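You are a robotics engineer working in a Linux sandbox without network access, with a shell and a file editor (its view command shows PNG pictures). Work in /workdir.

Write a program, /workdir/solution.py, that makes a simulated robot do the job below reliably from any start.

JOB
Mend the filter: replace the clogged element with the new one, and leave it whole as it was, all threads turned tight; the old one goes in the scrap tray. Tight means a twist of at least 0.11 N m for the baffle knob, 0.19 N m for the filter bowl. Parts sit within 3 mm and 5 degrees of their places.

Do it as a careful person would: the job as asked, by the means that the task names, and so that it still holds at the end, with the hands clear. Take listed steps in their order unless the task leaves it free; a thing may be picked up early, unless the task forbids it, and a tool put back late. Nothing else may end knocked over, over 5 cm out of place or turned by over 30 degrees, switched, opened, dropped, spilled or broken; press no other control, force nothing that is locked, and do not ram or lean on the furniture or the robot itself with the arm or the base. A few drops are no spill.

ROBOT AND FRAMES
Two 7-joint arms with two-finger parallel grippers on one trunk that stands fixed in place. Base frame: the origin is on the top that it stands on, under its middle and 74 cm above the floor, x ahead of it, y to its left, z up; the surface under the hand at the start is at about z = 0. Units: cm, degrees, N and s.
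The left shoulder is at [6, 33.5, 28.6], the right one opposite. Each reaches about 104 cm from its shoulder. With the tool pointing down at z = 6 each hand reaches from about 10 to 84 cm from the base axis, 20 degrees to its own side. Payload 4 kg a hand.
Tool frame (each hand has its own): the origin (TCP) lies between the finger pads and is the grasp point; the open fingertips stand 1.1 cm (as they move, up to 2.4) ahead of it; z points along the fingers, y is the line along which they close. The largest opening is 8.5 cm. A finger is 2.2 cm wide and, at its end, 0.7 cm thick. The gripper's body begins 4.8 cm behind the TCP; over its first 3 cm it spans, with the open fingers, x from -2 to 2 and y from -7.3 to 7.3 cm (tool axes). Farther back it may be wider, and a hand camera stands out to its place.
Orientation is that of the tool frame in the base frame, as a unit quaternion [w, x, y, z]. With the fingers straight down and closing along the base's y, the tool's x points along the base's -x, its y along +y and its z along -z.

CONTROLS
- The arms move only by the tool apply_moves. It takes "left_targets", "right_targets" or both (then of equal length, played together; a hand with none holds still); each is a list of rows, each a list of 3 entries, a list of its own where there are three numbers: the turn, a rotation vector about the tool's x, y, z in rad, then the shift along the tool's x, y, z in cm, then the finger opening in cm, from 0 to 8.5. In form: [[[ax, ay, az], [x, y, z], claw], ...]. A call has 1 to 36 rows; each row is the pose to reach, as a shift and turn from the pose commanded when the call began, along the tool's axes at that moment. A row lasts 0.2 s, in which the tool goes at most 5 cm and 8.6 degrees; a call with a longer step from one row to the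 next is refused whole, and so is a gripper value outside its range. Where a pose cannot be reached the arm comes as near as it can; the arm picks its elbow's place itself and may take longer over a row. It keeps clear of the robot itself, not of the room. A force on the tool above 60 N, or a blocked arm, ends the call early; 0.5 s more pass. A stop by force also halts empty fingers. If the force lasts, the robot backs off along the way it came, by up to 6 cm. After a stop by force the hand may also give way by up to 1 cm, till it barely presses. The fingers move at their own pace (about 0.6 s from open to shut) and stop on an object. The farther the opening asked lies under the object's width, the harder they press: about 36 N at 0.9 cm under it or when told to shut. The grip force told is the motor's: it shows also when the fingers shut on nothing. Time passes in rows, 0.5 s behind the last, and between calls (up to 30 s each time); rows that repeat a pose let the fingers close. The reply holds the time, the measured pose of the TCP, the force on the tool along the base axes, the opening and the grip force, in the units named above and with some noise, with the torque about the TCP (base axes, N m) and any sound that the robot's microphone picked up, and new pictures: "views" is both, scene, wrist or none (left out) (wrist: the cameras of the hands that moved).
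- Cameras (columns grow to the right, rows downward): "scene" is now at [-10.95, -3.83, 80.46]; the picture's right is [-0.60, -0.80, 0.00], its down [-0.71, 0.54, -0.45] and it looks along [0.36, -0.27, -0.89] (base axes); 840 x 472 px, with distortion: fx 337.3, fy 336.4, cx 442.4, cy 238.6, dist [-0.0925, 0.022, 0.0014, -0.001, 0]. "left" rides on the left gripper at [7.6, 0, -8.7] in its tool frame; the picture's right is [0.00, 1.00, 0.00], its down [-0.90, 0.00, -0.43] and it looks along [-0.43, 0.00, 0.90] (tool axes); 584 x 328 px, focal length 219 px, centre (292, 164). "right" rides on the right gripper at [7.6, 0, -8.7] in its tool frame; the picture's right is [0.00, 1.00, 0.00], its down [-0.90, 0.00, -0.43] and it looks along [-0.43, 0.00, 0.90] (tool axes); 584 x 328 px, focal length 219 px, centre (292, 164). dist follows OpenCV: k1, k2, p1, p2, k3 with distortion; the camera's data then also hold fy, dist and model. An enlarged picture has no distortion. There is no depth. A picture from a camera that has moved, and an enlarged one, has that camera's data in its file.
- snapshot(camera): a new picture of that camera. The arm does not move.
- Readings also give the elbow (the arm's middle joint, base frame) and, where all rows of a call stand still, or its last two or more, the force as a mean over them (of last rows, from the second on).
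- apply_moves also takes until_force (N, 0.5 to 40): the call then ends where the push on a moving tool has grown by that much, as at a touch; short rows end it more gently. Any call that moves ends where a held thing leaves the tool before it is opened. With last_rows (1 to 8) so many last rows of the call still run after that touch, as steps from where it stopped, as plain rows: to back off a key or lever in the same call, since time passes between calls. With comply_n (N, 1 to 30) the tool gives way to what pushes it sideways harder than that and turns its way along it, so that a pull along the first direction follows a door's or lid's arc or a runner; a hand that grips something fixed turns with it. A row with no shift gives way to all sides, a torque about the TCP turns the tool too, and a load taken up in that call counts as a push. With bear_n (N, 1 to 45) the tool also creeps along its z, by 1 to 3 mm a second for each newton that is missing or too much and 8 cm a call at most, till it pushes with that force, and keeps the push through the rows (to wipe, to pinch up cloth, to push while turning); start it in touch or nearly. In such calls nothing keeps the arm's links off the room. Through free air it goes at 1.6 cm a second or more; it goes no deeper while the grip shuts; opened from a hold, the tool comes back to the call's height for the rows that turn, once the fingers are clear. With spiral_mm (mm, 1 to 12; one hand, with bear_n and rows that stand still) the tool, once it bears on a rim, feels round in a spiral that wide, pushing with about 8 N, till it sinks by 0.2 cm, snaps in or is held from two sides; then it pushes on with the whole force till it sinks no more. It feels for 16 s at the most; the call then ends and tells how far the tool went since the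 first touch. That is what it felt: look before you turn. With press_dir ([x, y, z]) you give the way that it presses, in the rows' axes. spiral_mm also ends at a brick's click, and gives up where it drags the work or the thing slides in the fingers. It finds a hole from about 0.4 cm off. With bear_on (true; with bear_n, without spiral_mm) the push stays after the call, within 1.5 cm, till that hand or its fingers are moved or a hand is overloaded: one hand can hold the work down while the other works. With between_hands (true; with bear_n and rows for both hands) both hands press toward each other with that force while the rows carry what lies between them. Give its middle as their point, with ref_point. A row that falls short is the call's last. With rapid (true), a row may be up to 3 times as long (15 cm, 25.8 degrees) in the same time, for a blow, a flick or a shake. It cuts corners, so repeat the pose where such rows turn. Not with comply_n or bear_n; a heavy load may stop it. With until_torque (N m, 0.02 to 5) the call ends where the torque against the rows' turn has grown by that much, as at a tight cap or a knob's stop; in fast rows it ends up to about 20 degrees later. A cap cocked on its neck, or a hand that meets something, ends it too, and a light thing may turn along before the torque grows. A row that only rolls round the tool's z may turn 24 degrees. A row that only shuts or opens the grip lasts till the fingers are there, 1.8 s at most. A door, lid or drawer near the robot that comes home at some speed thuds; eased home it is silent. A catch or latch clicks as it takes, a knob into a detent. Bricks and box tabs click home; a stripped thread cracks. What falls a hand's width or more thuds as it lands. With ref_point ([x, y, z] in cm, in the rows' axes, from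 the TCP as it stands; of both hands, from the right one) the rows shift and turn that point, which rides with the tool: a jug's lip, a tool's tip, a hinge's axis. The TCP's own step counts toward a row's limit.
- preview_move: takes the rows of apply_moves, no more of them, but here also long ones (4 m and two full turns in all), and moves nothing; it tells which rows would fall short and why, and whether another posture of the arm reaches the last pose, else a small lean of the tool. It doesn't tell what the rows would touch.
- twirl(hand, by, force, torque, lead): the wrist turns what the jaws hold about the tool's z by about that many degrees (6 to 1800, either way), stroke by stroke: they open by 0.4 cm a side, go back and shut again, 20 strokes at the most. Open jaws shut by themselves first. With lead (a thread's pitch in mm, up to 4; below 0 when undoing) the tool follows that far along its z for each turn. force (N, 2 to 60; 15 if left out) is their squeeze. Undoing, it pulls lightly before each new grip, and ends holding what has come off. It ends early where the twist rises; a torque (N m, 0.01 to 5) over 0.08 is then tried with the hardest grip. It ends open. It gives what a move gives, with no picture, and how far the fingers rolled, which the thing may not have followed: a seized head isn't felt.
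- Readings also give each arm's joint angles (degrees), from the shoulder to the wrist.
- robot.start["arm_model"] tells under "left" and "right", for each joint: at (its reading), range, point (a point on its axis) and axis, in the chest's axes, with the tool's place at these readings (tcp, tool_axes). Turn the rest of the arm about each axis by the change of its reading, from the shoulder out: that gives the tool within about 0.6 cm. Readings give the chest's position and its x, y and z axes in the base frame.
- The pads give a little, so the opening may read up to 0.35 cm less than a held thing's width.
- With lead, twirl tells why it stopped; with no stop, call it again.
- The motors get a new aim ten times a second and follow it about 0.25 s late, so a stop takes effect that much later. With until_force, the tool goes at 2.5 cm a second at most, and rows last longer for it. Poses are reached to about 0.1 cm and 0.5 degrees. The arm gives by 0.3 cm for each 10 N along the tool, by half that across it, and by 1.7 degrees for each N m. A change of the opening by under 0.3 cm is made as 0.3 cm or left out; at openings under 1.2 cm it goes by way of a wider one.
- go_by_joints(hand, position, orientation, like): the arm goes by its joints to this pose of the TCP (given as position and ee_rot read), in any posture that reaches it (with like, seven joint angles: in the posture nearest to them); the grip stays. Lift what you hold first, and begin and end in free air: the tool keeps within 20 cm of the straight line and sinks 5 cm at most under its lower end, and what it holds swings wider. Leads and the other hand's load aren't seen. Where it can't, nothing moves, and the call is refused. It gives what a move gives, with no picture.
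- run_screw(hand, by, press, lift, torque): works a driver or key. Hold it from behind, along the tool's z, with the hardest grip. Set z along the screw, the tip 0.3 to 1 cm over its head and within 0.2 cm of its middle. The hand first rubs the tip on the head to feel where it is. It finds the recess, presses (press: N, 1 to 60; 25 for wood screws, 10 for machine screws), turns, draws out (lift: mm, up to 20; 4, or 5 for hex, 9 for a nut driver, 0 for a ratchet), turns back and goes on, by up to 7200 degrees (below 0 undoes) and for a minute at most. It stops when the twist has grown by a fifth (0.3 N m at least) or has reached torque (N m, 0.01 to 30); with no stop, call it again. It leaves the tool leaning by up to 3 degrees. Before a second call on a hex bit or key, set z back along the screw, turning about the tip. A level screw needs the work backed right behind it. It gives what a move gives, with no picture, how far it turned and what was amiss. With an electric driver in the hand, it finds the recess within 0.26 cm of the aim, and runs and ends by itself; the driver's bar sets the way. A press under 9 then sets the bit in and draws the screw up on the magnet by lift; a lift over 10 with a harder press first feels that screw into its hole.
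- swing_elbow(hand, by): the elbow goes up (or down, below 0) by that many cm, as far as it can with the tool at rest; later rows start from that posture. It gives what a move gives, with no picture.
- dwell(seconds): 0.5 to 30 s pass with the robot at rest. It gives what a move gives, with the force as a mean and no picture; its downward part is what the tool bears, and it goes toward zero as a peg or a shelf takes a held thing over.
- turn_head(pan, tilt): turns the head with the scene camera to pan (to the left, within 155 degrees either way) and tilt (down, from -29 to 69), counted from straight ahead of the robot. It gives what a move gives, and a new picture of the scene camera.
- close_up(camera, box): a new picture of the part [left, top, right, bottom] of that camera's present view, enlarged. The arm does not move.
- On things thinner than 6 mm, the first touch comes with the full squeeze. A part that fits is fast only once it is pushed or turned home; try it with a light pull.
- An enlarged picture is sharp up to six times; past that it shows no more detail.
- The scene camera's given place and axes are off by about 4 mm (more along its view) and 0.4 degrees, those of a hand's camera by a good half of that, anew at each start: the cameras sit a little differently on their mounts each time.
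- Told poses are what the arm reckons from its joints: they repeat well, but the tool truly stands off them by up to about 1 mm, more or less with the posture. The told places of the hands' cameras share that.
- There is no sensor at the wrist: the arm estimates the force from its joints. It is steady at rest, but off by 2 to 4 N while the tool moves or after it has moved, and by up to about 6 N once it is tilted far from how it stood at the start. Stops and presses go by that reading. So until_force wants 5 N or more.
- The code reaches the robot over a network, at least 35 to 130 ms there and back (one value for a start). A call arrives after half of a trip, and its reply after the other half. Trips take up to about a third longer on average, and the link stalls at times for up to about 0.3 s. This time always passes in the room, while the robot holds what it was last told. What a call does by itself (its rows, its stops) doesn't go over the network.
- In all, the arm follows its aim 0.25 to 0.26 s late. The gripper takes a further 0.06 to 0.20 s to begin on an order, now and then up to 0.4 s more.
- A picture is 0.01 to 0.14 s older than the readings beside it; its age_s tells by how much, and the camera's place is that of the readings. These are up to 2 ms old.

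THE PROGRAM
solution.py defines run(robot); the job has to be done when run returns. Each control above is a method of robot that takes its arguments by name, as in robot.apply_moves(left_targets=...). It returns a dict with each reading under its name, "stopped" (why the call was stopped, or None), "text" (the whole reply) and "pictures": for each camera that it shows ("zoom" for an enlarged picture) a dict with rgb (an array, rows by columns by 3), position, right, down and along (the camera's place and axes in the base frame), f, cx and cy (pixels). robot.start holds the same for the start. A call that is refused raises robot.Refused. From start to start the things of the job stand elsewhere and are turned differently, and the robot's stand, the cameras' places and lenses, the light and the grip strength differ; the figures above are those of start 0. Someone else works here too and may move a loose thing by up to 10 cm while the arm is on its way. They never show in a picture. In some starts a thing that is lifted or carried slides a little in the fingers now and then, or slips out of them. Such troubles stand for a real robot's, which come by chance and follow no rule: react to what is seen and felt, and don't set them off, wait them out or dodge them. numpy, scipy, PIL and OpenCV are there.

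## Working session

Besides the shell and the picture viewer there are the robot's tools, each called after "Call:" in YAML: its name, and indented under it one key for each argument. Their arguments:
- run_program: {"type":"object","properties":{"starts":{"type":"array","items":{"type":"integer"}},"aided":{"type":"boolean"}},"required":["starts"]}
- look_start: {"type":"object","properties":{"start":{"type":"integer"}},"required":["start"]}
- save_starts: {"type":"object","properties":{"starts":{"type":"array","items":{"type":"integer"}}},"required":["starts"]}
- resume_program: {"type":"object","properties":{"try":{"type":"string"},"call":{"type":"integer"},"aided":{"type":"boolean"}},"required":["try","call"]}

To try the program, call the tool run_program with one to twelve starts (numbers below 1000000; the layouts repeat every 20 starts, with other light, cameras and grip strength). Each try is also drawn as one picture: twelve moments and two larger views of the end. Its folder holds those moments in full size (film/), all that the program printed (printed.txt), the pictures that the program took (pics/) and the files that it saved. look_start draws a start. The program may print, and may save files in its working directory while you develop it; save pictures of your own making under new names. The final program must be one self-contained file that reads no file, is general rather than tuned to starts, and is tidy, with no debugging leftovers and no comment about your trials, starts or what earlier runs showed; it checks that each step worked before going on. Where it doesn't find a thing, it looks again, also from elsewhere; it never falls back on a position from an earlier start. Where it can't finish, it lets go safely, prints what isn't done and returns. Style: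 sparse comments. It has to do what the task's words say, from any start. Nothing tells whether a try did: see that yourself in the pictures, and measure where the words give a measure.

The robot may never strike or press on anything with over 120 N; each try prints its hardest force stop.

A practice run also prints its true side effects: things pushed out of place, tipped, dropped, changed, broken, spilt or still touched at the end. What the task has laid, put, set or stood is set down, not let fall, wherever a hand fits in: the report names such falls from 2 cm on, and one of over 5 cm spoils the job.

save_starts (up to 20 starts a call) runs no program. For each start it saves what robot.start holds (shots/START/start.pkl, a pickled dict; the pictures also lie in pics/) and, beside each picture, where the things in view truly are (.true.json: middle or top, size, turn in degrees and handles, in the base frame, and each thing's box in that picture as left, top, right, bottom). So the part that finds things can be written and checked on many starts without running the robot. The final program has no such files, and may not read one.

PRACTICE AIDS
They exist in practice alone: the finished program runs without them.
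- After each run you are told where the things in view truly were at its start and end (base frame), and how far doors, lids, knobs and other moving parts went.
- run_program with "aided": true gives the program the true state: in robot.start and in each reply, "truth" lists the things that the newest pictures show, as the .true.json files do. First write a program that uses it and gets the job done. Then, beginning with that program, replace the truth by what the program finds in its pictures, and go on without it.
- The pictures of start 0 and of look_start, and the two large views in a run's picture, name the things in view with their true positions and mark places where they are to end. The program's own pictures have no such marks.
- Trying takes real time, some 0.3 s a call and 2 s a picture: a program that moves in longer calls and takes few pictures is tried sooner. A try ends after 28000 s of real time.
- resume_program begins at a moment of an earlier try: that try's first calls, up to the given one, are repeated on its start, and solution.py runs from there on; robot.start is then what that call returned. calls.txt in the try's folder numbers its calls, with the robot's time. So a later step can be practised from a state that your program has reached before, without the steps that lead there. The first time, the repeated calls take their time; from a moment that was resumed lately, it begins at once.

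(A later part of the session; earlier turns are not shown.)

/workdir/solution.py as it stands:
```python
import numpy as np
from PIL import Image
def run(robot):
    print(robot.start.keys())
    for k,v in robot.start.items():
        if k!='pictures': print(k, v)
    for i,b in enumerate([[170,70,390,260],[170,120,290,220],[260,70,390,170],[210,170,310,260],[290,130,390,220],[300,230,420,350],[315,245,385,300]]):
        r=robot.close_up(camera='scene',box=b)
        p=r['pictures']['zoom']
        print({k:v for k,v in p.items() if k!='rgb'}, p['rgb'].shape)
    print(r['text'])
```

View /tmp/sheet0.png

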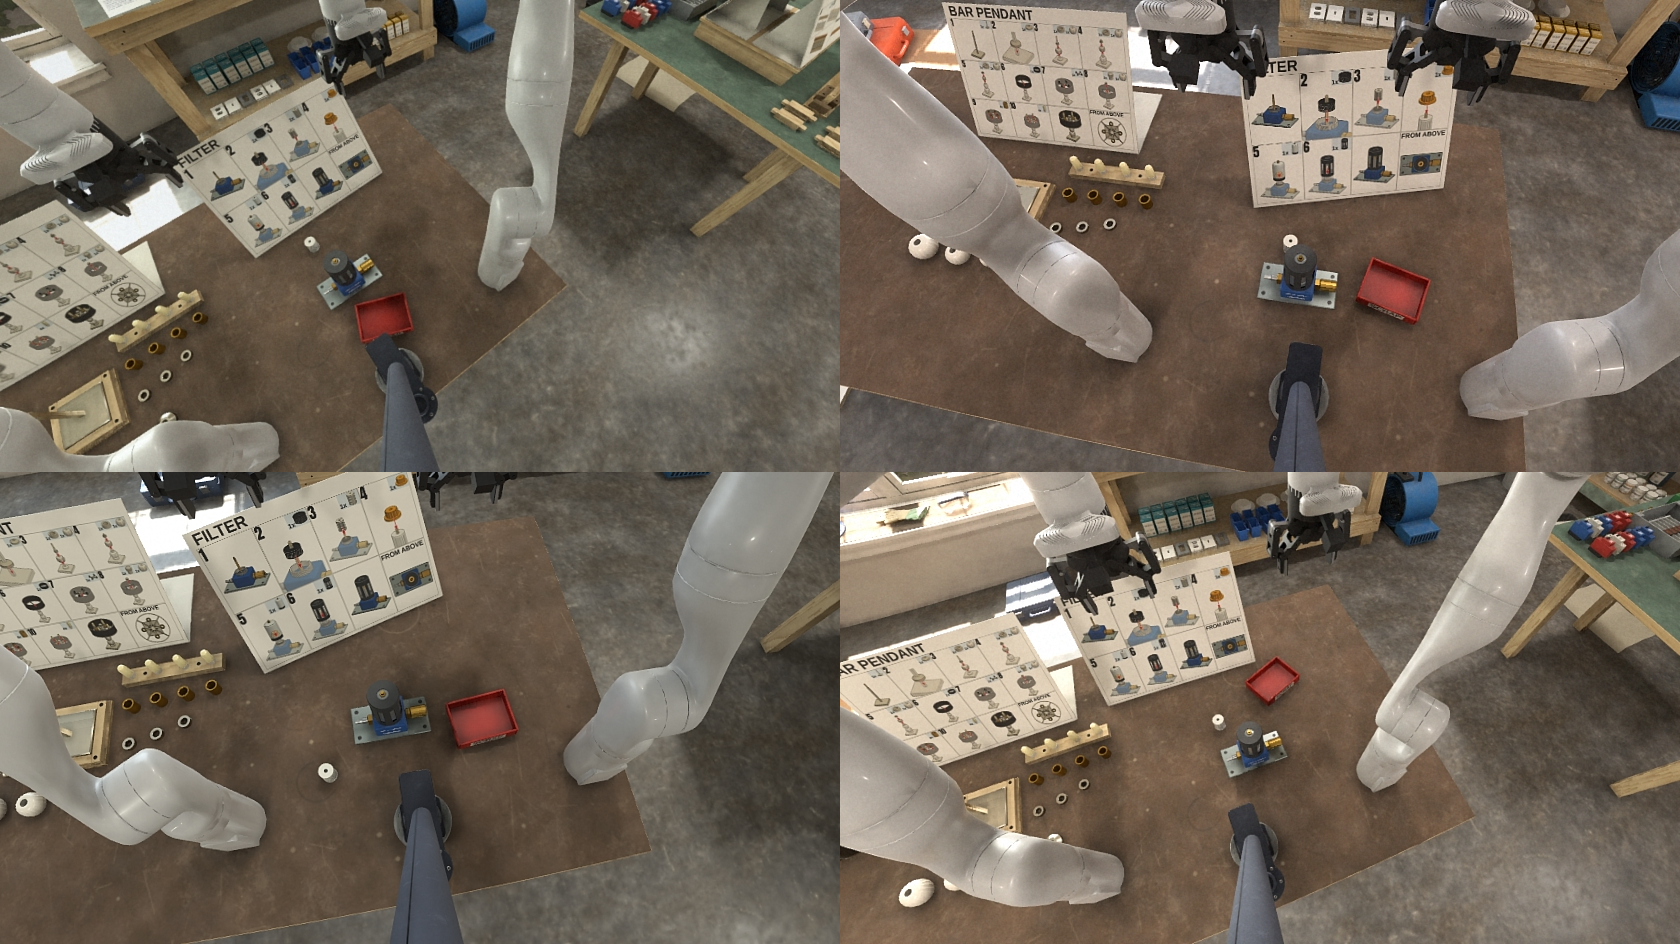

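View /tmp/sheet1.png

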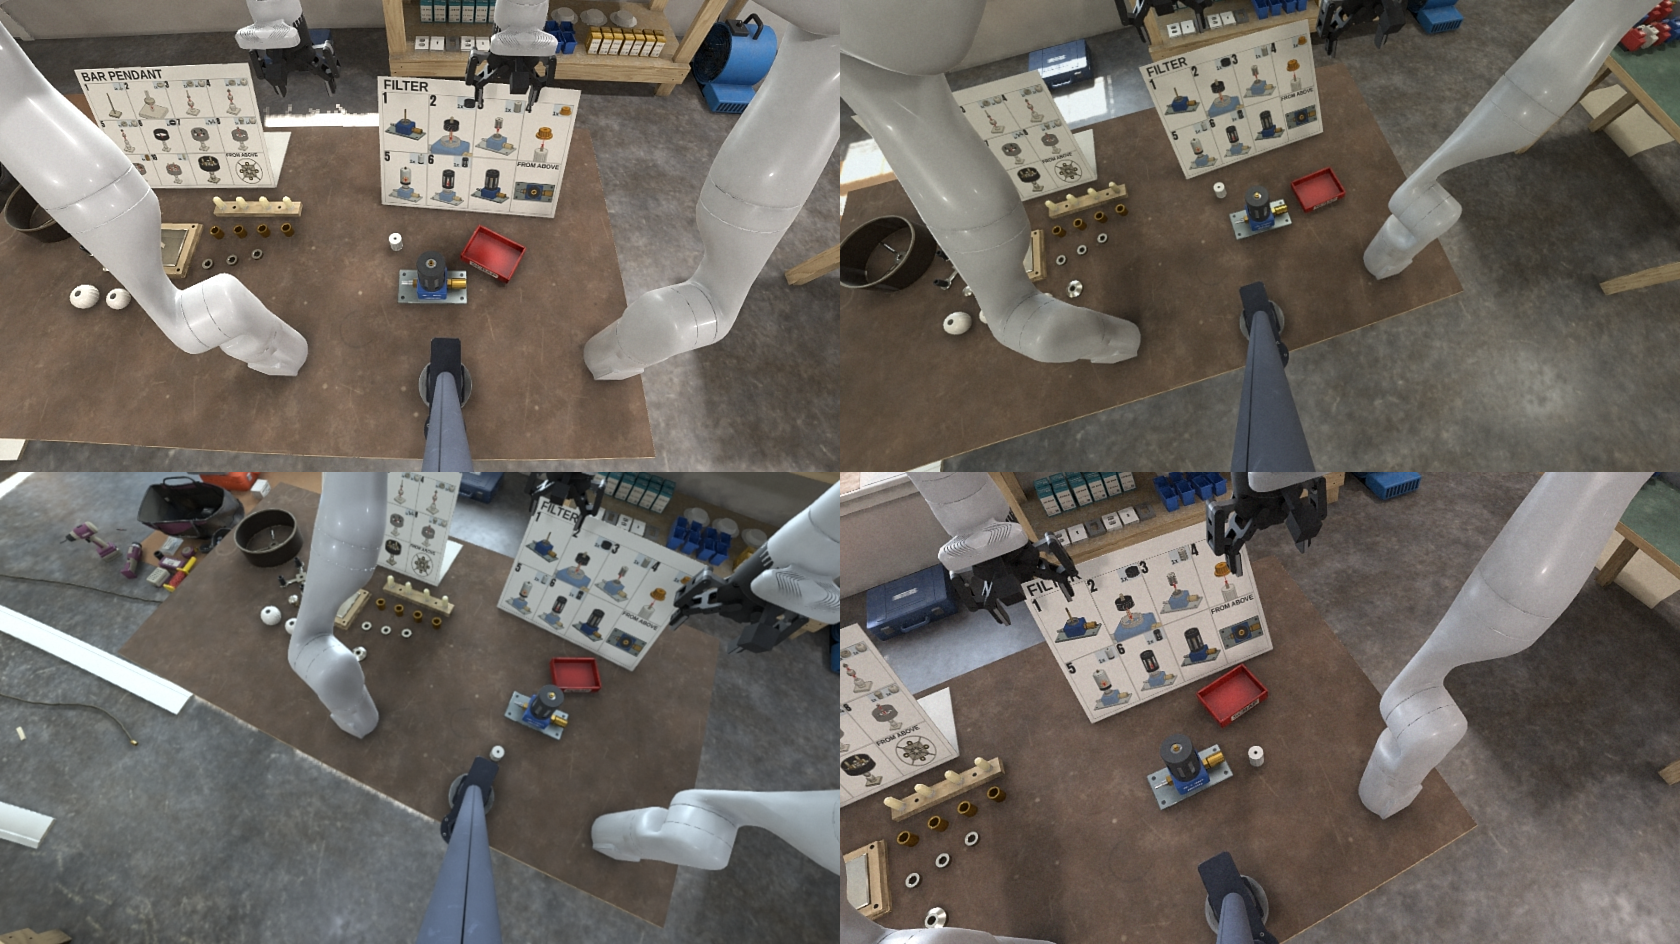

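View /tmp/sheet2.png

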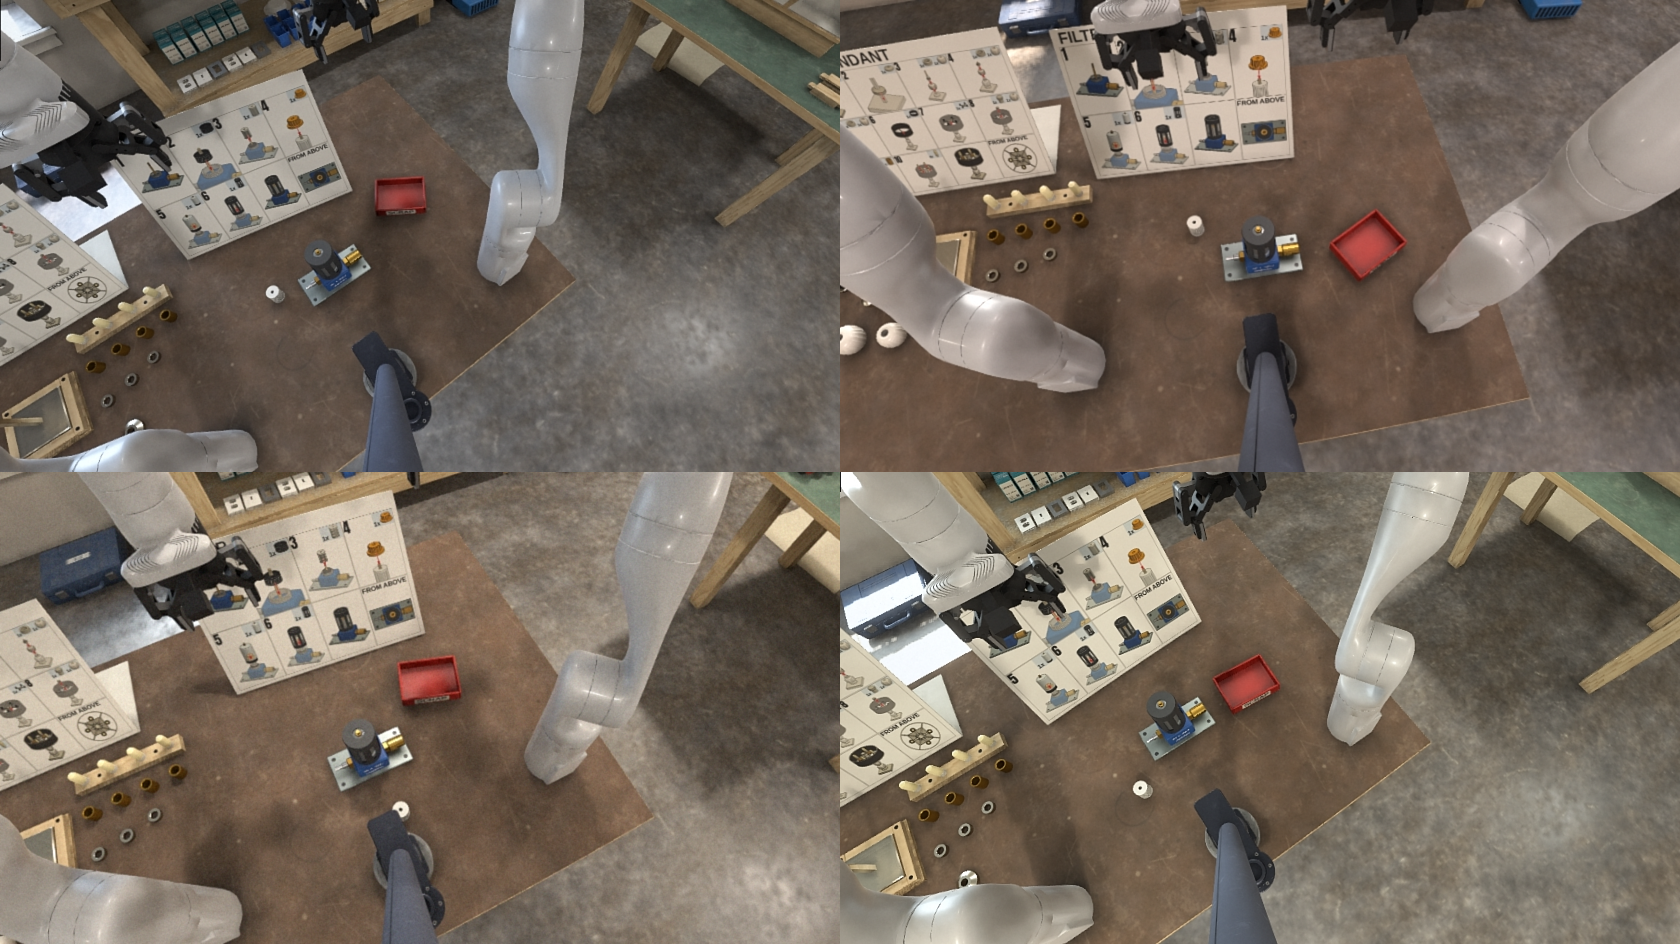

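View /tmp/sheet3.png

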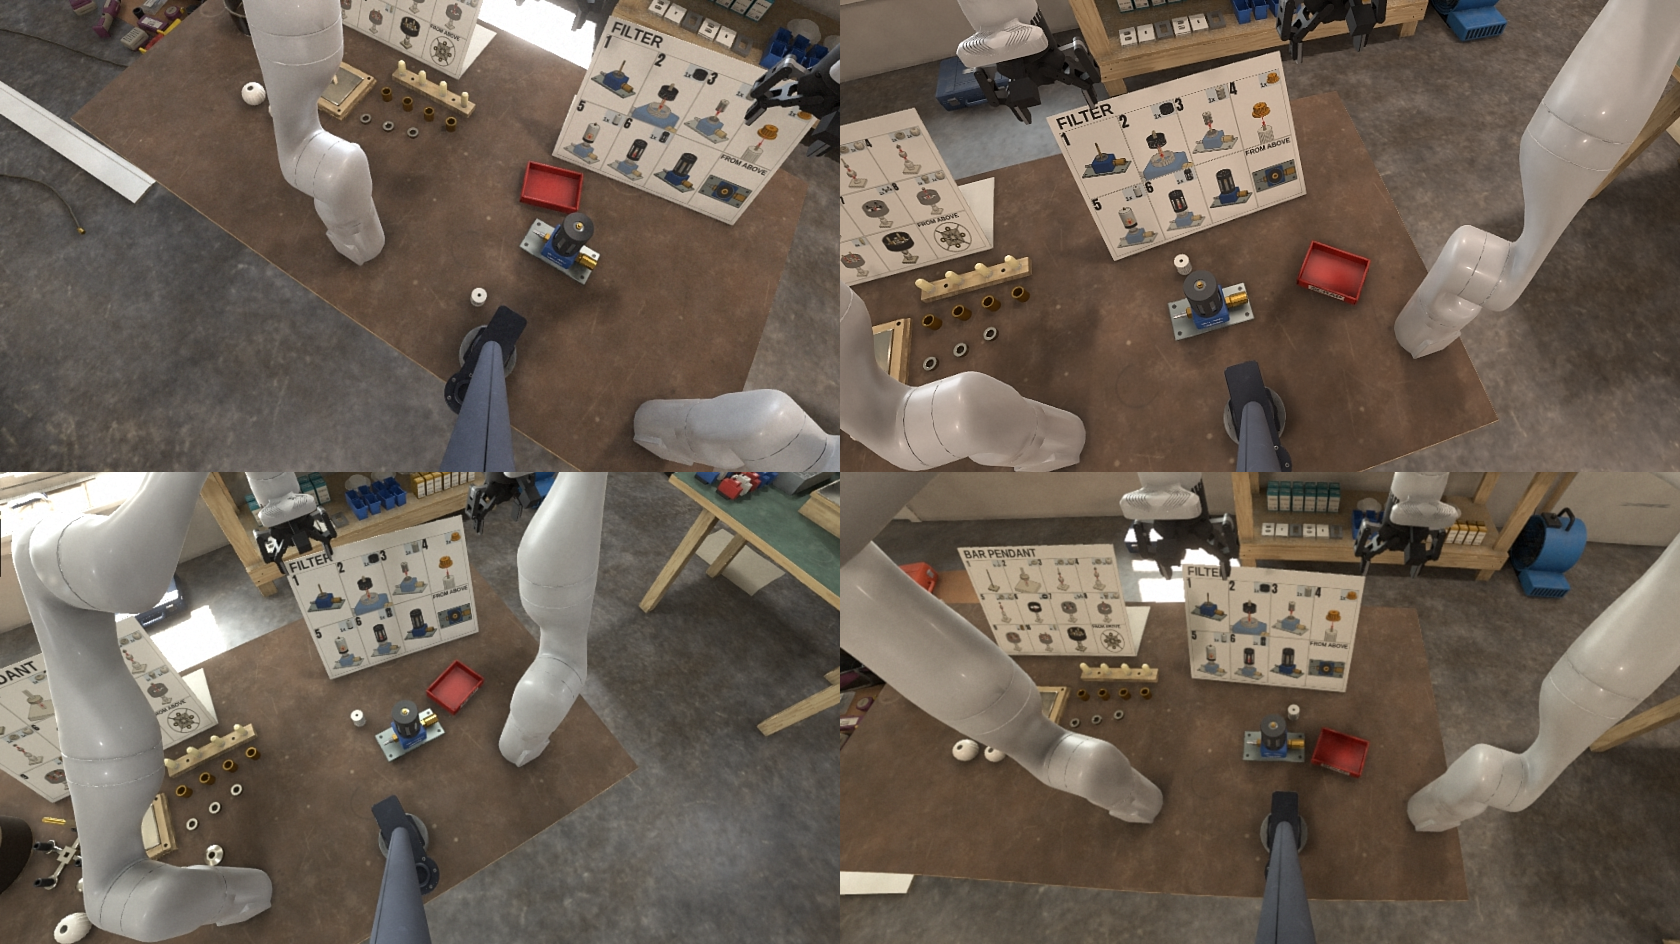

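View /tmp/sheet4.png

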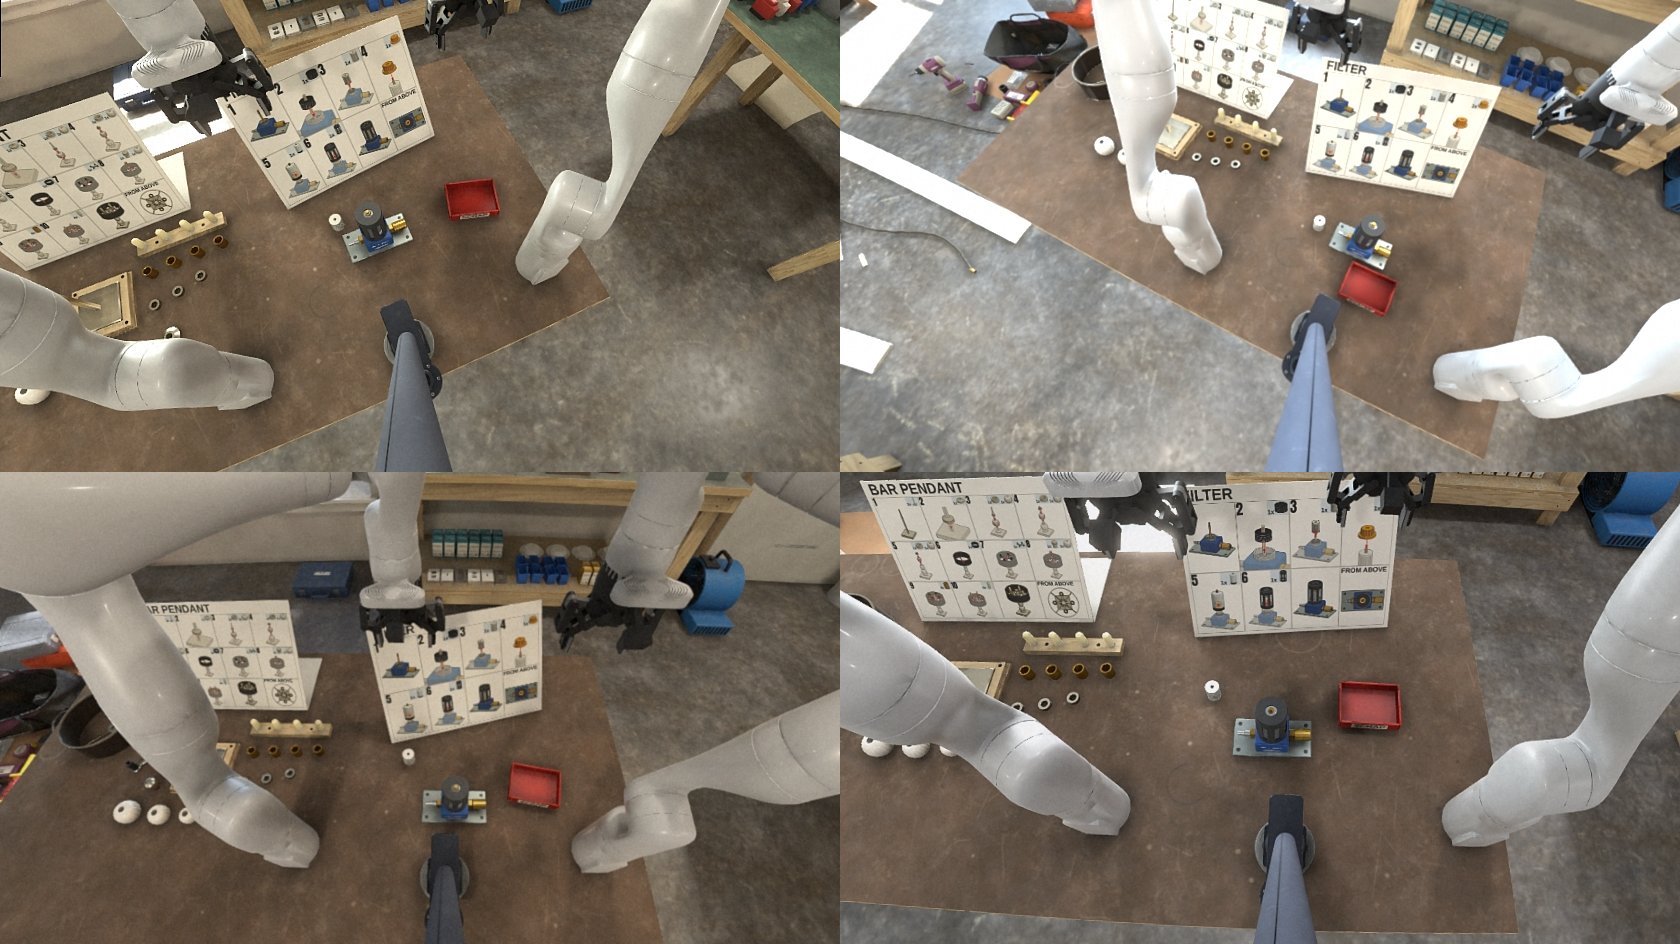

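```bash
mkdir -p /workdir/dev && cd /workdir && cat > dev/lib0.py <<'E'
import numpy as np, pickle
from scipy.spatial.transform import Rotation as Rot
np.set_printoptions(precision=3, suppress=True, linewidth=200)
DOWN = np.diag([-1.0, 1.0, -1.0])
def down(yaw, lean=0.0):
    return Rot.from_euler('z', yaw, degrees=True).as_matrix() @ DOWN @ Rot.from_euler('y', lean, degrees=True).as_matrix()
class Bot:
    def __init__(s, robot):
        s.r = robot; s.last = robot.start; s.truth = {}; s.take(robot.start)
        s.grip = {h: min(8.5, robot.start[h+'_gripper_width']) for h in ('left','right')}
    def take(s, r):
        if 'left_position' in r: s.last = r
        for t in r.get('truth', []) or []: s.truth[t['name']] = t
        return r
    def pose(s, h):
        q = s.last[h+'_ee_rot']
        return np.array(s.last[h+'_position'], float), Rot.from_quat([q[1], q[2], q[3], q[0]]).as_matrix()
    def yaw(s,h):
        R=s.pose(h)[1]; return np.degrees(np.arctan2(-R[0,1],R[1,1]))
    def show(s, h, tag=''):
        p,R = s.pose(h); r=s.last
        print(f"{tag:14s} t={r['time']:.1f} p={p} yaw={s.yaw(h):.1f} z={R[:,2]} F={r[h+'_wrist_force']} T={r[h+'_wrist_torque']} w={r[h+'_gripper_width']} g={r[h+'_finger_force']} q={r[h+'_joint angles']} stop={r['stopped']}")
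    def extra(s):
        for l in s.last['text'].split('\n'):
            if not l.startswith(('left_','right_','time','chest','head pan')): print('      >>',l)
    def rows(s, h, p, R, grip, step=4.0, ang=8.0):
        p0, R0 = s.pose(h)
        d = R0.T @ (np.asarray(p,float) - p0); v = Rot.from_matrix(R0.T @ R).as_rotvec()
        n = max(1, int(np.ceil(max(np.linalg.norm(d)/step, np.degrees(np.linalg.norm(v))/ang))))
        return [[(v*k/n).tolist(), (d*k/n).tolist(), float(grip)] for k in range(1, n+1)]
    def move(s, h, p=None, R=None, grip=None, step=4.0, ang=8.0, hold=0, views='none', **kw):
        p0,R0 = s.pose(h)
        if p is None: p=p0
        if R is None: R=R0
        if grip is not None: s.grip[h]=grip
        rows = s.rows(h,p,R,s.grip[h],step,ang); rows += [rows[-1]]*hold
        assert len(rows)<=36, len(rows)
        return s.take(s.r.apply_moves(**{h+'_targets':rows}, views=views, **kw))
    def rel(s,h,rows,views='none',**kw):
        s.grip[h]=rows[-1][2]
        return s.take(s.r.apply_moves(**{h+'_targets':rows}, views=views, **kw))
    def jaws(s,h,g,n=1):
        return s.rel(h,[[[0,0,0],[0,0,0],g]]*n)
    def snap(s,c): return s.take(s.r.snapshot(camera=c))
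    def zoom_at(s,c,P,half):
        pic=s.snap(c)['pictures'][c]
        d=np.asarray(P)-pic['position']; z=d@pic['along']
        u=pic['cx']+pic['f']*(d@pic['right'])/z; v=pic['cy']+pic['f']*(d@pic['down'])/z; k=pic['f']*half/z
        H,W=pic['rgb'].shape[:2]
        return s.take(s.r.close_up(camera=c,box=[int(max(0,u-k*1.78)),int(max(0,v-k)),int(min(W,u+k*1.78)),int(min(H,v+k))]))
E
cat > dev/e1.py <<'E'
def run(robot):
    b=Bot(robot); h='right'
    c=np.array(b.truth['bowl guard']['centre']); x,y=c[:2]
    b.move(h,[x,y,24],down(0)); b.show(h,'above'); b.extra()
    b.zoom_at(h,[x,y,10],6)
    b.move(h,[x,y,24],down(0)); b.show(h,'above2')
    for yaw in (30,-90,-170,90,170):
        r=robot.preview_move(right_targets=[[[0,0,-np.radians(yaw)],[0,0,0],8.5]]); print(yaw,r['text'], {k:v for k,v in r.items() if k!='text'})
    b.move(h,[x,y,16],down(0)); b.show(h,'above')
    b.zoom_at(h,[x,y,10],6)
    b.move(h,[x,y,12.0],down(0),step=1.5); b.show(h,'at')
    b.jaws(h,5.0); b.show(h,'grip'); b.extra()
    b.snap(h)
    for k in range(6):
        b.rel(h,[[[0,0,0],[0,0,-0.25],5.0]]*3); b.show(h,'pull'); b.extra()
    b.move(h,[x,y,24],down(0),step=1.5,until_force=25); b.show(h,'lifted'); b.extra()
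    b.snap(h)
    b.zoom_at('scene',[x,y,12],10)
    print(b.truth)
E
cat dev/lib0.py dev/e1.py > solution.py
```

```text
(no output)
```

Call:
run_program:
  starts: [4]
  aided: true

```text
start 4: the program ran to its end; ended at 17 s after 25 calls; force stops 0; side effects: none; picture: runs/003_start4/film.png
truly, at the start (base frame, cm): new element middle [31.2, 11.6, 1.8], turned -121.0 degrees; filter bowl middle [21.0, 3.0, 9.2], turned -90.0 degrees; bowl guard middle [21.0, 3.0, 8.8], turned -90.0 degrees; scrap tray top [28.7, -10.5, 0.4], turned -120.0 degrees; leaflet middle [50.2, -5.7, 13.3], turned -95.0 degrees; push-in bulb middle [40.5, 38.1, 3.2], turned -90.0 degrees; push-in bulb middle [40.5, 43.9, 3.2], turned -90.0 degrees; socket sleeve middle [34.4, 37.8, 1.3], turned -90.0 degrees; scrap tray middle [28.7, -10.5, 1.4], turned -120.0 degrees; push-in bulb middle [40.5, 49.7, 3.2], turned -90.0 degrees; socket sleeve middle [34.1, 43.6, 1.3], turned -90.0 degrees; socket sleeve middle [33.8, 49.4, 1.3], turned -90.0 degrees; spacer ring middle [28.2, 44.1, 0.5], turned -90.0 degrees; push-in bulb middle [40.5, 55.5, 3.2], turned -90.0 degrees; socket sleeve middle [33.5, 55.2, 1.3], turned -90.0 degrees; spacer ring middle [26.6, 49.8, 0.5], turned -90.0 degrees
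truly, at the end (base frame, cm): swirl ring middle [21.0, 3.0, 5.3], turned -90.0 degrees; new element middle [31.2, 11.6, 1.8], turned -121.0 degrees; baffle knob middle [21.0, 3.0, 10.4], turned -90.0 degrees; filter bowl middle [21.0, 3.0, 9.2], turned -90.0 degrees; bowl guard middle [21.0, 3.0, 8.9], turned -86.0 degrees; clogged element middle [21.0, 3.0, 7.8], turned -90.0 degrees; scrap tray top [28.7, -10.5, 0.4], turned -120.0 degrees; scrap tray middle [28.7, -10.5, 1.4], turned -120.0 degrees; push-in bulb middle [40.5, 38.1, 3.2], turned -90.0 degrees; leaflet middle [50.2, -5.7, 13.3], turned -95.0 degrees; push-in bulb middle [40.5, 43.9, 3.2], turned -90.0 degrees; socket sleeve middle [34.4, 37.8, 1.3], turned -90.0 degrees; push-in bulb middle [40.5, 49.7, 3.2], turned -90.0 degrees; socket sleeve middle [34.1, 43.6, 1.3], turned -90.0 degrees; socket sleeve middle [33.8, 49.4, 1.3], turned -90.0 degrees; spacer ring middle [28.2, 44.1, 0.5], turned -90.0 degrees
9, -0.11] w=5.64 g=29.5 q=[45.6, 27.4, -29.4, 112.0, 18.5, 44.4, 94.7] stop=None
      >> right joints allow a turn about the tool's z of: [330.0, -130.0]
pull           t=14.4 p=[20.98  3.02 13.19] yaw=-0.0 z=[ 0.     0.016 -1.   ] F=[2.1, 3.5, -7.0] T=[0.27, -0.01, -0.08] w=5.64 g=28.5 q=[45.4, 27.3, -29.5, 112.1, 18.4, 44.3, 94.7] stop=None
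      >> right joints allow a turn about the tool's z of: [330.0, -130.0]
lifted         t=17.1 p=[20.98  3.11 19.19] yaw=-0.3 z=[ 0.002 -0.002 -1.   ] F=[0.7, -1.4, -1.0] T=[0.28, 0.14, -0.18] w=4.96 g=0.1 q=[43.1, 22.2, -32.5, 105.9, 14.3, 55.9, 98.0] stop=stopped in row 5 (right hand): the held thing left the tool; the commanded pose is now the measured one
      >> right joints allow a turn about the tool's z of: [330.0, -130.0]
      >> stopped in row 5 (right hand): the held thing left the tool; the commanded pose is now the measured one
{'new element': {'name': 'new element', 'centre': [31.2, 11.6, 1.8], 'size': [2.8, 2.8, 3.6], 'yaw': -121.0, 'tilt': 0, 'foot_top_z': [0.0, 3.6]}, 'filter bowl': {'name': 'filter bowl', 'centre': [21.0, 3.0, 9.2], 'size': [4.9, 4.9, 9.2], 'yaw': -90.0, 'tilt': 0, 'foot_top_z': [4.6, 13.8]}, 'bowl guard': {'name': 'bowl guard', 'centre': [21.0, 3.0, 8.9], 'size': [5.7, 5.7, 8.4], 'yaw': -86.0, 'tilt': 0, 'foot_top_z': [4.7, 13.2]}, 'scrap tray': {'name': 'scrap tray', 'centre': [28.7, -10.5, 1.4], 'size': [12.0, 9.0, 2.8], 'yaw': -120.0, 'tilt': 0, 'foot_top_z': [0.0, 2.8]}, 'leaflet': {'name': 'leaflet', 'centre': [50.2, -5.7, 13.3], 'size': [42.0, 19.3, 26.5], 'yaw': -95.0, 'tilt': 0, 'foot_top_z': [0.0, 26.5]}, 'push-in bulb': {'name': 'push-in bulb', 'centre': [40.5, 49.7, 3.2], 'size': [1.7, 1.7, 5.0], 'yaw': -90.0, 'tilt': 0, 'foot_top_z': [0.7, 5.7]}, 'socket sleeve': {'name': 'socket sleeve', 'centre': [33.8, 49.4, 1.3], 'size': [2.4, 2.4, 2.5], 'yaw': -90.0, 'tilt': 0, 'foot_top_z': [0.0, 2.5]}, 'spacer ring': {'name': 'spacer ring', 'centre': [28.2, 44.1, 0.5], 'size': [2.5, 2.5, 0.9], 'yaw': -90.0, 'tilt': 0, 'foot_top_z': [0.0, 0.9]}, 'baffle knob': {'name': 'baffle knob', 'centre': [21.0, 3.0, 10.4], 'size': [3.4, 3.4,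 1.6], 'yaw': -90.0, 'tilt': 0, 'foot_top_z': [9.6, 11.2]}, 'swirl ring': {'name': 'swirl ring', 'centre': [21.0, 3.0, 5.3], 'size': [3.1, 3.1, 1.4], 'yaw': -90.0, 'tilt': 0, 'foot_top_z': [4.6, 6.0]}, 'clogged element': {'name': 'clogged element', 'centre': [21.0, 3.0, 7.8], 'size': [2.8, 2.8, 3.6], 'yaw': -90.0, 'tilt': 0, 'foot_top_z': [6.0, 9.6]}}
```

```bash
cd /workdir && cut -c1-330 runs/003_start4/printed.txt | grep -v "^{'new" ; ls runs/003_start4/pics; cat runs/003_start4/calls.txt | cut -c1-200
```

```text
above          t=2.3 p=[20.96  2.93 24.  ] yaw=0.1 z=[ 0.    -0.002 -1.   ] F=[3.1, -0.8, 0.0] T=[0.24, 0.64, -0.12] w=8.52 g=0.0 q=[41.2, 18.5, -34.2, 101.0, 11.5, 64.1, 101.0] stop=None
      >> right joints allow a turn about the tool's z of: [300.0, -130.0]
above2         t=3.1 p=[20.99  3.07 24.01] yaw=-0.0 z=[ 0.  0. -1.] F=[0.7, 0.4, -0.6] T=[0.09, 0.21, -0.11] w=8.52 g=0.0 q=[41.2, 18.6, -34.2, 100.8, 11.5, 64.1, 101.0] stop=None
30 every row is in reach {'stopped': None, 'every row is in reach': '', 'truth': [{'name': 'new element', 'centre': [31.2, 11.6, 1.8], 'size': [2.8, 2.8, 3.6], 'yaw': -121.0, 'tilt': 0, 'foot_top_z': [0.0, 3.6]}, {'name': 'baffle knob', 'centre': [21.0, 3.0, 10.4], 'size': [3.4, 3.4, 1.6], 'yaw': -90.0, 'tilt': 0, 'foot_top_z': 
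-90 every row is in reach {'stopped': None, 'every row is in reach': '', 'truth': [{'name': 'new element', 'centre': [31.2, 11.6, 1.8], 'size': [2.8, 2.8, 3.6], 'yaw': -121.0, 'tilt': 0, 'foot_top_z': [0.0, 3.6]}, {'name': 'baffle knob', 'centre': [21.0, 3.0, 10.4], 'size': [3.4, 3.4, 1.6], 'yaw': -90.0, 'tilt': 0, 'foot_top_z':
-170 every row is in reach {'stopped': None, 'every row is in reach': '', 'truth': [{'name': 'new element', 'centre': [31.2, 11.6, 1.8], 'size': [2.8, 2.8, 3.6], 'yaw': -121.0, 'tilt': 0, 'foot_top_z': [0.0, 3.6]}, {'name': 'baffle knob', 'centre': [21.0, 3.0, 10.4], 'size': [3.4, 3.4, 1.6], 'yaw': -90.0, 'tilt': 0, 'foot_top_z'
90 every row is in reach {'stopped': None, 'every row is in reach': '', 'truth': [{'name': 'new element', 'centre': [31.2, 11.6, 1.8], 'size': [2.8, 2.8, 3.6], 'yaw': -121.0, 'tilt': 0, 'foot_top_z': [0.0, 3.6]}, {'name': 'baffle knob', 'centre': [21.0, 3.0, 10.4], 'size': [3.4, 3.4, 1.6], 'yaw': -90.0, 'tilt': 0, 'foot_top_z': 
170 right hand would fall short: row 1 (row 1: joint 6, 7 at its end (1 is at the shoulder); short by 0.2 cm and 35.0 degrees; another posture of the arm reaches the last pose) {'stopped': None, 'right hand would fall short': 'row 1 (row 1: joint 6, 7 at its end (1 is at the shoulder); short by 0.2 cm and 35.0 degrees; another p
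above          t=4.7 p=[21.02  3.   16.  ] yaw=0.1 z=[ 0.    -0.002 -1.   ] F=[1.3, -0.5, 0.6] T=[0.2, 0.21, 0.0] w=8.52 g=0.0 q=[43.7, 25.2, -32.0, 109.0, 16.9, 50.6, 96.0] stop=None
at             t=5.9 p=[20.95  3.03 11.98] yaw=0.1 z=[-0.002 -0.002 -1.   ] F=[1.8, -0.9, 2.3] T=[0.23, 0.24, -0.05] w=8.52 g=0.1 q=[46.7, 29.0, -28.4, 112.1, 19.4, 43.7, 93.8] stop=None
grip           t=7.5 p=[20.95  3.01 12.  ] yaw=0.1 z=[-0.002  0.008 -1.   ] F=[2.5, 0.4, 0.3] T=[-0.02, 0.3, -0.11] w=5.64 g=29.0 q=[46.4, 28.7, -28.5, 112.5, 19.3, 43.0, 93.9] stop=None
      >> right joints allow a turn about the tool's z of: [330.0, -130.0]
pull           t=8.7 p=[20.95  3.01 12.  ] yaw=0.1 z=[-0.002  0.008 -1.   ] F=[2.9, 1.3, -5.9] T=[0.03, 0.3, -0.12] w=5.64 g=29.1 q=[46.3, 28.7, -28.5, 112.6, 19.3, 43.0, 93.9] stop=None
      >> right joints allow a turn about the tool's z of: [330.0, -130.0]
pull           t=9.9 p=[20.95  3.01 12.01] yaw=-0.0 z=[-0.002  0.006 -1.   ] F=[3.4, 3.3, -13.4] T=[-0.04, 0.28, -0.12] w=5.64 g=29.1 q=[46.4, 28.8, -28.5, 112.4, 19.4, 43.3, 93.8] stop=None
      >> right joints allow a turn about the tool's z of: [330.0, -130.0]
pull           t=11.0 p=[20.95  3.01 12.02] yaw=-0.0 z=[-0.002  0.004 -1.   ] F=[3.8, 4.6, -18.1] T=[-0.07, 0.24, -0.12] w=5.64 g=29.0 q=[46.4, 28.8, -28.5, 112.3, 19.3, 43.5, 93.8] stop=None
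      >> right joints allow a turn about the tool's z of: [330.0, -130.0]
pull           t=12.2 p=[21.    3.09 13.18] yaw=0.0 z=[ 0.002  0.008 -1.   ] F=[2.6, 0.1, 2.9] T=[0.24, 0.2, -0.08] w=5.64 g=29.4 q=[45.8, 27.5, -29.2, 111.7, 18.6, 44.8, 94.5] stop=None
      >> right joints allow a turn about the tool's z of: [330.0, -130.0]
      >> heard: pop
pull           t=13.3 p=[20.99  3.05 13.19] yaw=0.0 z=[ 0.002  0.014 -1.   ] F=[2.0, 2.2, -2.5] T=[0.28, 0.09, -0.11] w=5.64 g=29.5 q=[45.6, 27.4, -29.4, 112.0, 18.5, 44.4, 94.7] stop=None
      >> right joints allow a turn about the tool's z of: [330.0, -130.0]
pull           t=14.4 p=[20.98  3.02 13.19] yaw=-0.0 z=[ 0.     0.016 -1.   ] F=[2.1, 3.5, -7.0] T=[0.27, -0.01, -0.08] w=5.64 g=28.5 q=[45.4, 27.3, -29.5, 112.1, 18.4, 44.3, 94.7] stop=None
      >> right joints allow a turn about the tool's z of: [330.0, -130.0]
lifted         t=17.1 p=[20.98  3.11 19.19] yaw=-0.3 z=[ 0.002 -0.002 -1.   ] F=[0.7, -1.4, -1.0] T=[0.28, 0.14, -0.18] w=4.96 g=0.1 q=[43.1, 22.2, -32.5, 105.9, 14.3, 55.9, 98.0] stop=stopped in row 5 (right hand): the held thing left the tool; the commanded pose is now the measured one
      >> right joints allow a turn about the tool's z of: [330.0, -130.0]
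      >> stopped in row 5 (right hand): the held thing left the tool; the commanded pose is now the measured one
000_left.json
000_left.png
000_right.json
000_right.png
000_scene.json
000_scene.png
002_right.json
002_right.png
003_zoom.json
003_zoom.png
011_right.json
011_right.png
012_zoom.json
012_zoom.png
016_right.json
016_right.png
026_right.json
026_right.png
027_scene.json
027_scene.png
028_zoom.json
028_zoom.png
1 2.3 s apply_moves
2 2.4 s snapshot
3 2.4 s close_up
4 3.1 s apply_moves
5 3.2 s preview_move
6 3.2 s preview_move
7 3.3 s preview_move
8 3.3 s preview_move
9 3.4 s preview_move
10 4.7 s apply_moves
11 4.7 s snapshot
12 4.8 s close_up
13 5.9 s apply_moves
14 7.5 s apply_moves
15 7.6 s snapshot
16 8.7 s apply_moves
17 9.9 s apply_moves
18 11.0 s apply_moves
19 12.2 s apply_moves
20 13.3 s apply_moves
21 14.4 s apply_moves
22 17.1 s apply_moves
23 17.1 s snapshot
24 17.2 s snapshot
25 17.2 s close_up
```

View /workdir/runs/003_start4/film.png

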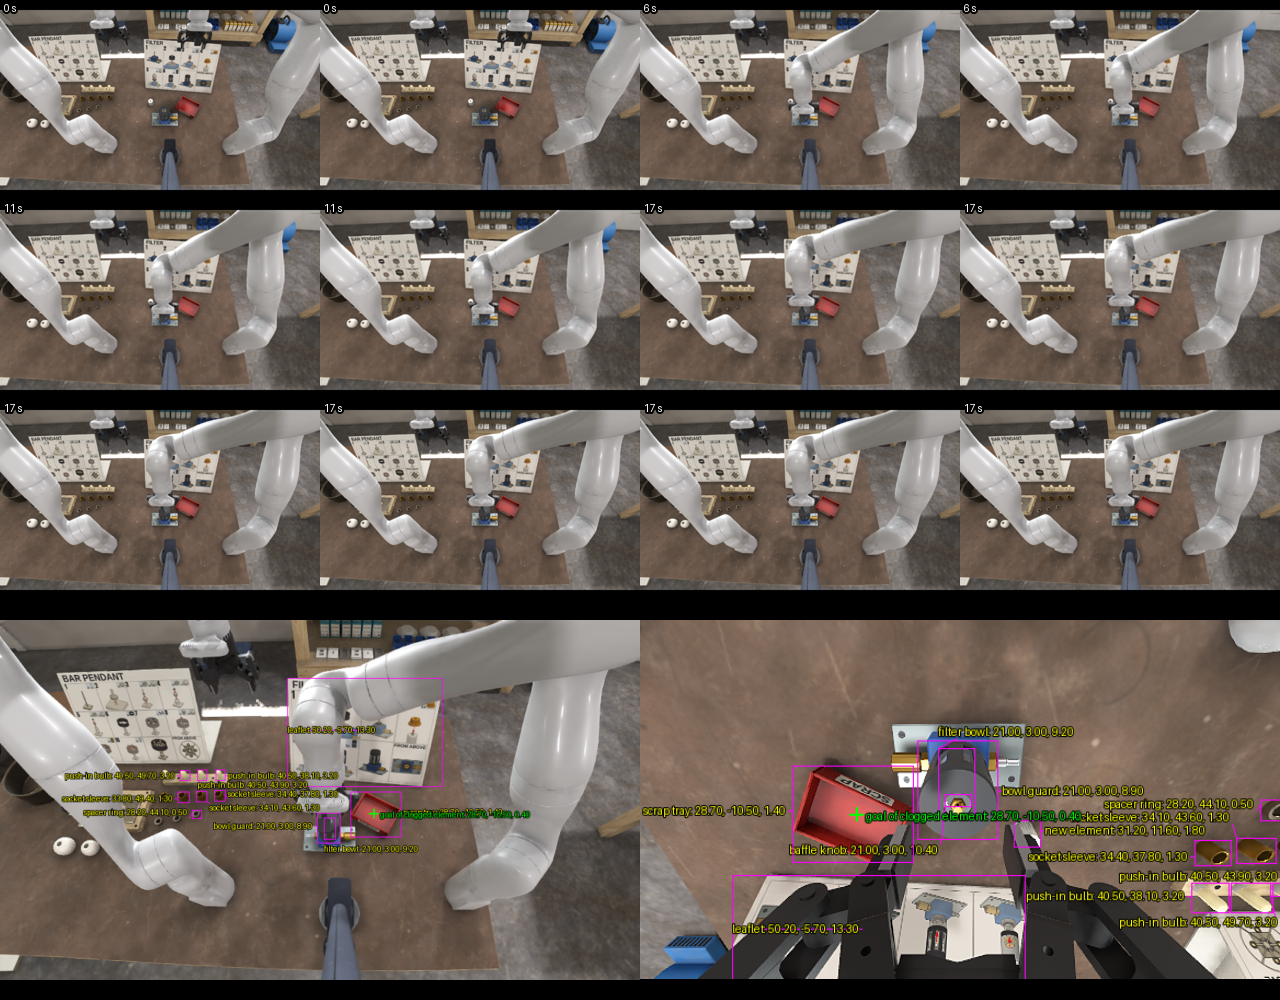

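```bash
cd /workdir && cat > dev/sheet.py <<'E'
import sys
from PIL import Image, ImageDraw
out=sys.argv[1]; cols=int(sys.argv[2]); w=int(sys.argv[3]); fs=sys.argv[4:]
h=int(w*0.565); rows=(len(fs)+cols-1)//cols
W=Image.new('RGB',(cols*w,rows*h))
for i,f in enumerate(fs):
    im=Image.open(f).convert('RGB'); k=min(w/im.width,h/im.height); im=im.resize((int(im.width*k),int(im.height*k)),Image.LANCZOS)
    ImageDraw.Draw(im).text((2,2),'/'.join(f.split('/')[-3:]),fill=(255,255,0))
    W.paste(im,((i%cols)*w,(i//cols)*h))
W.save(out)
E
cd runs/003_start4/pics && python3 ../../../dev/sheet.py /tmp/s.png 2 700 002_right.png 003_zoom.png 011_right.png 012_zoom.png 016_right.png 026_right.png; cat 003_zoom.json
```

```text
{"position": [13.39, 3.03, 32.66], "right": [-0.0018, 1.0, -0.0011], "down": [0.9029, 0.002, 0.4301], "along": [0.4301, -0.0002, -0.9029], "f": 648.4, "cx": 293.5, "cy": 244.0, "age_s": 0.054}
```

View /tmp/s.png

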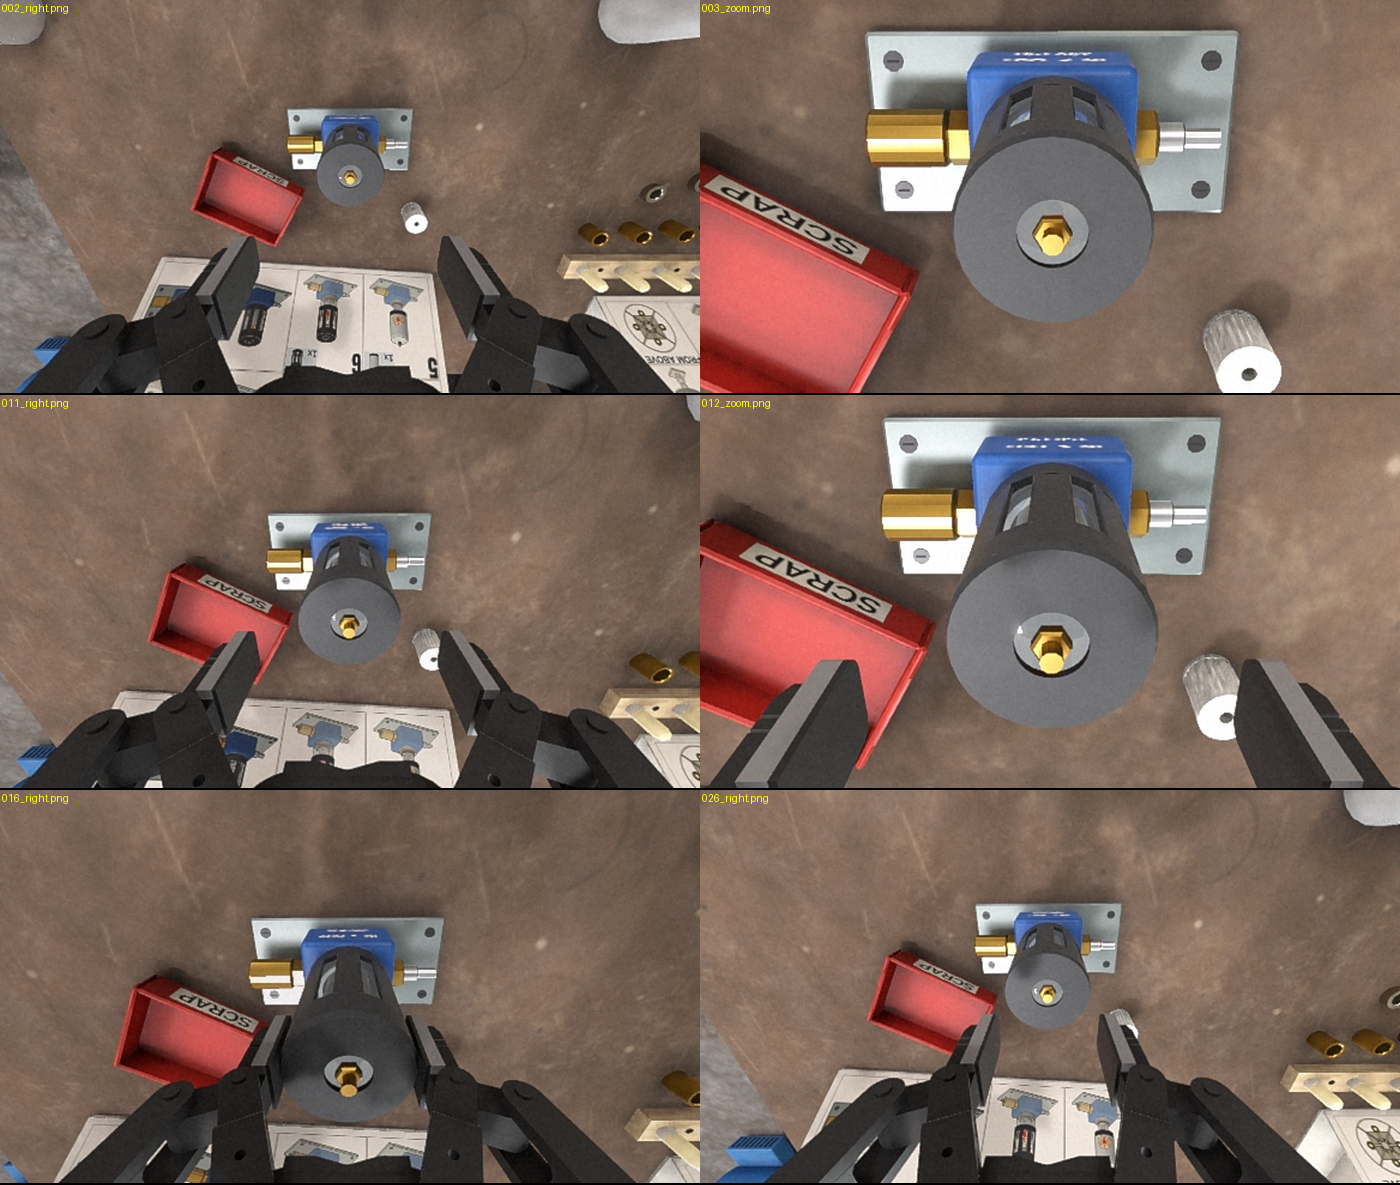

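```bash
cd /workdir && cat > dev/e2.py <<'E'
def run(robot):
    b=Bot(robot); h='right'
    b.grip[h]=5.0
    for k in range(16):
        b.rel(h,[[[0,0,0],[0,0,-0.4],5.0]]*2); b.show(h,'pull'); b.extra()
        if k%2==0:
            b.snap(h); print(b.truth['bowl guard'])
E
sed -i "s/if not l.startswith((/if not l.startswith(('right joints allow','left joints allow',/" dev/lib0.py
cat dev/lib0.py dev/e2.py > solution.py
```

```text
(no output)
```

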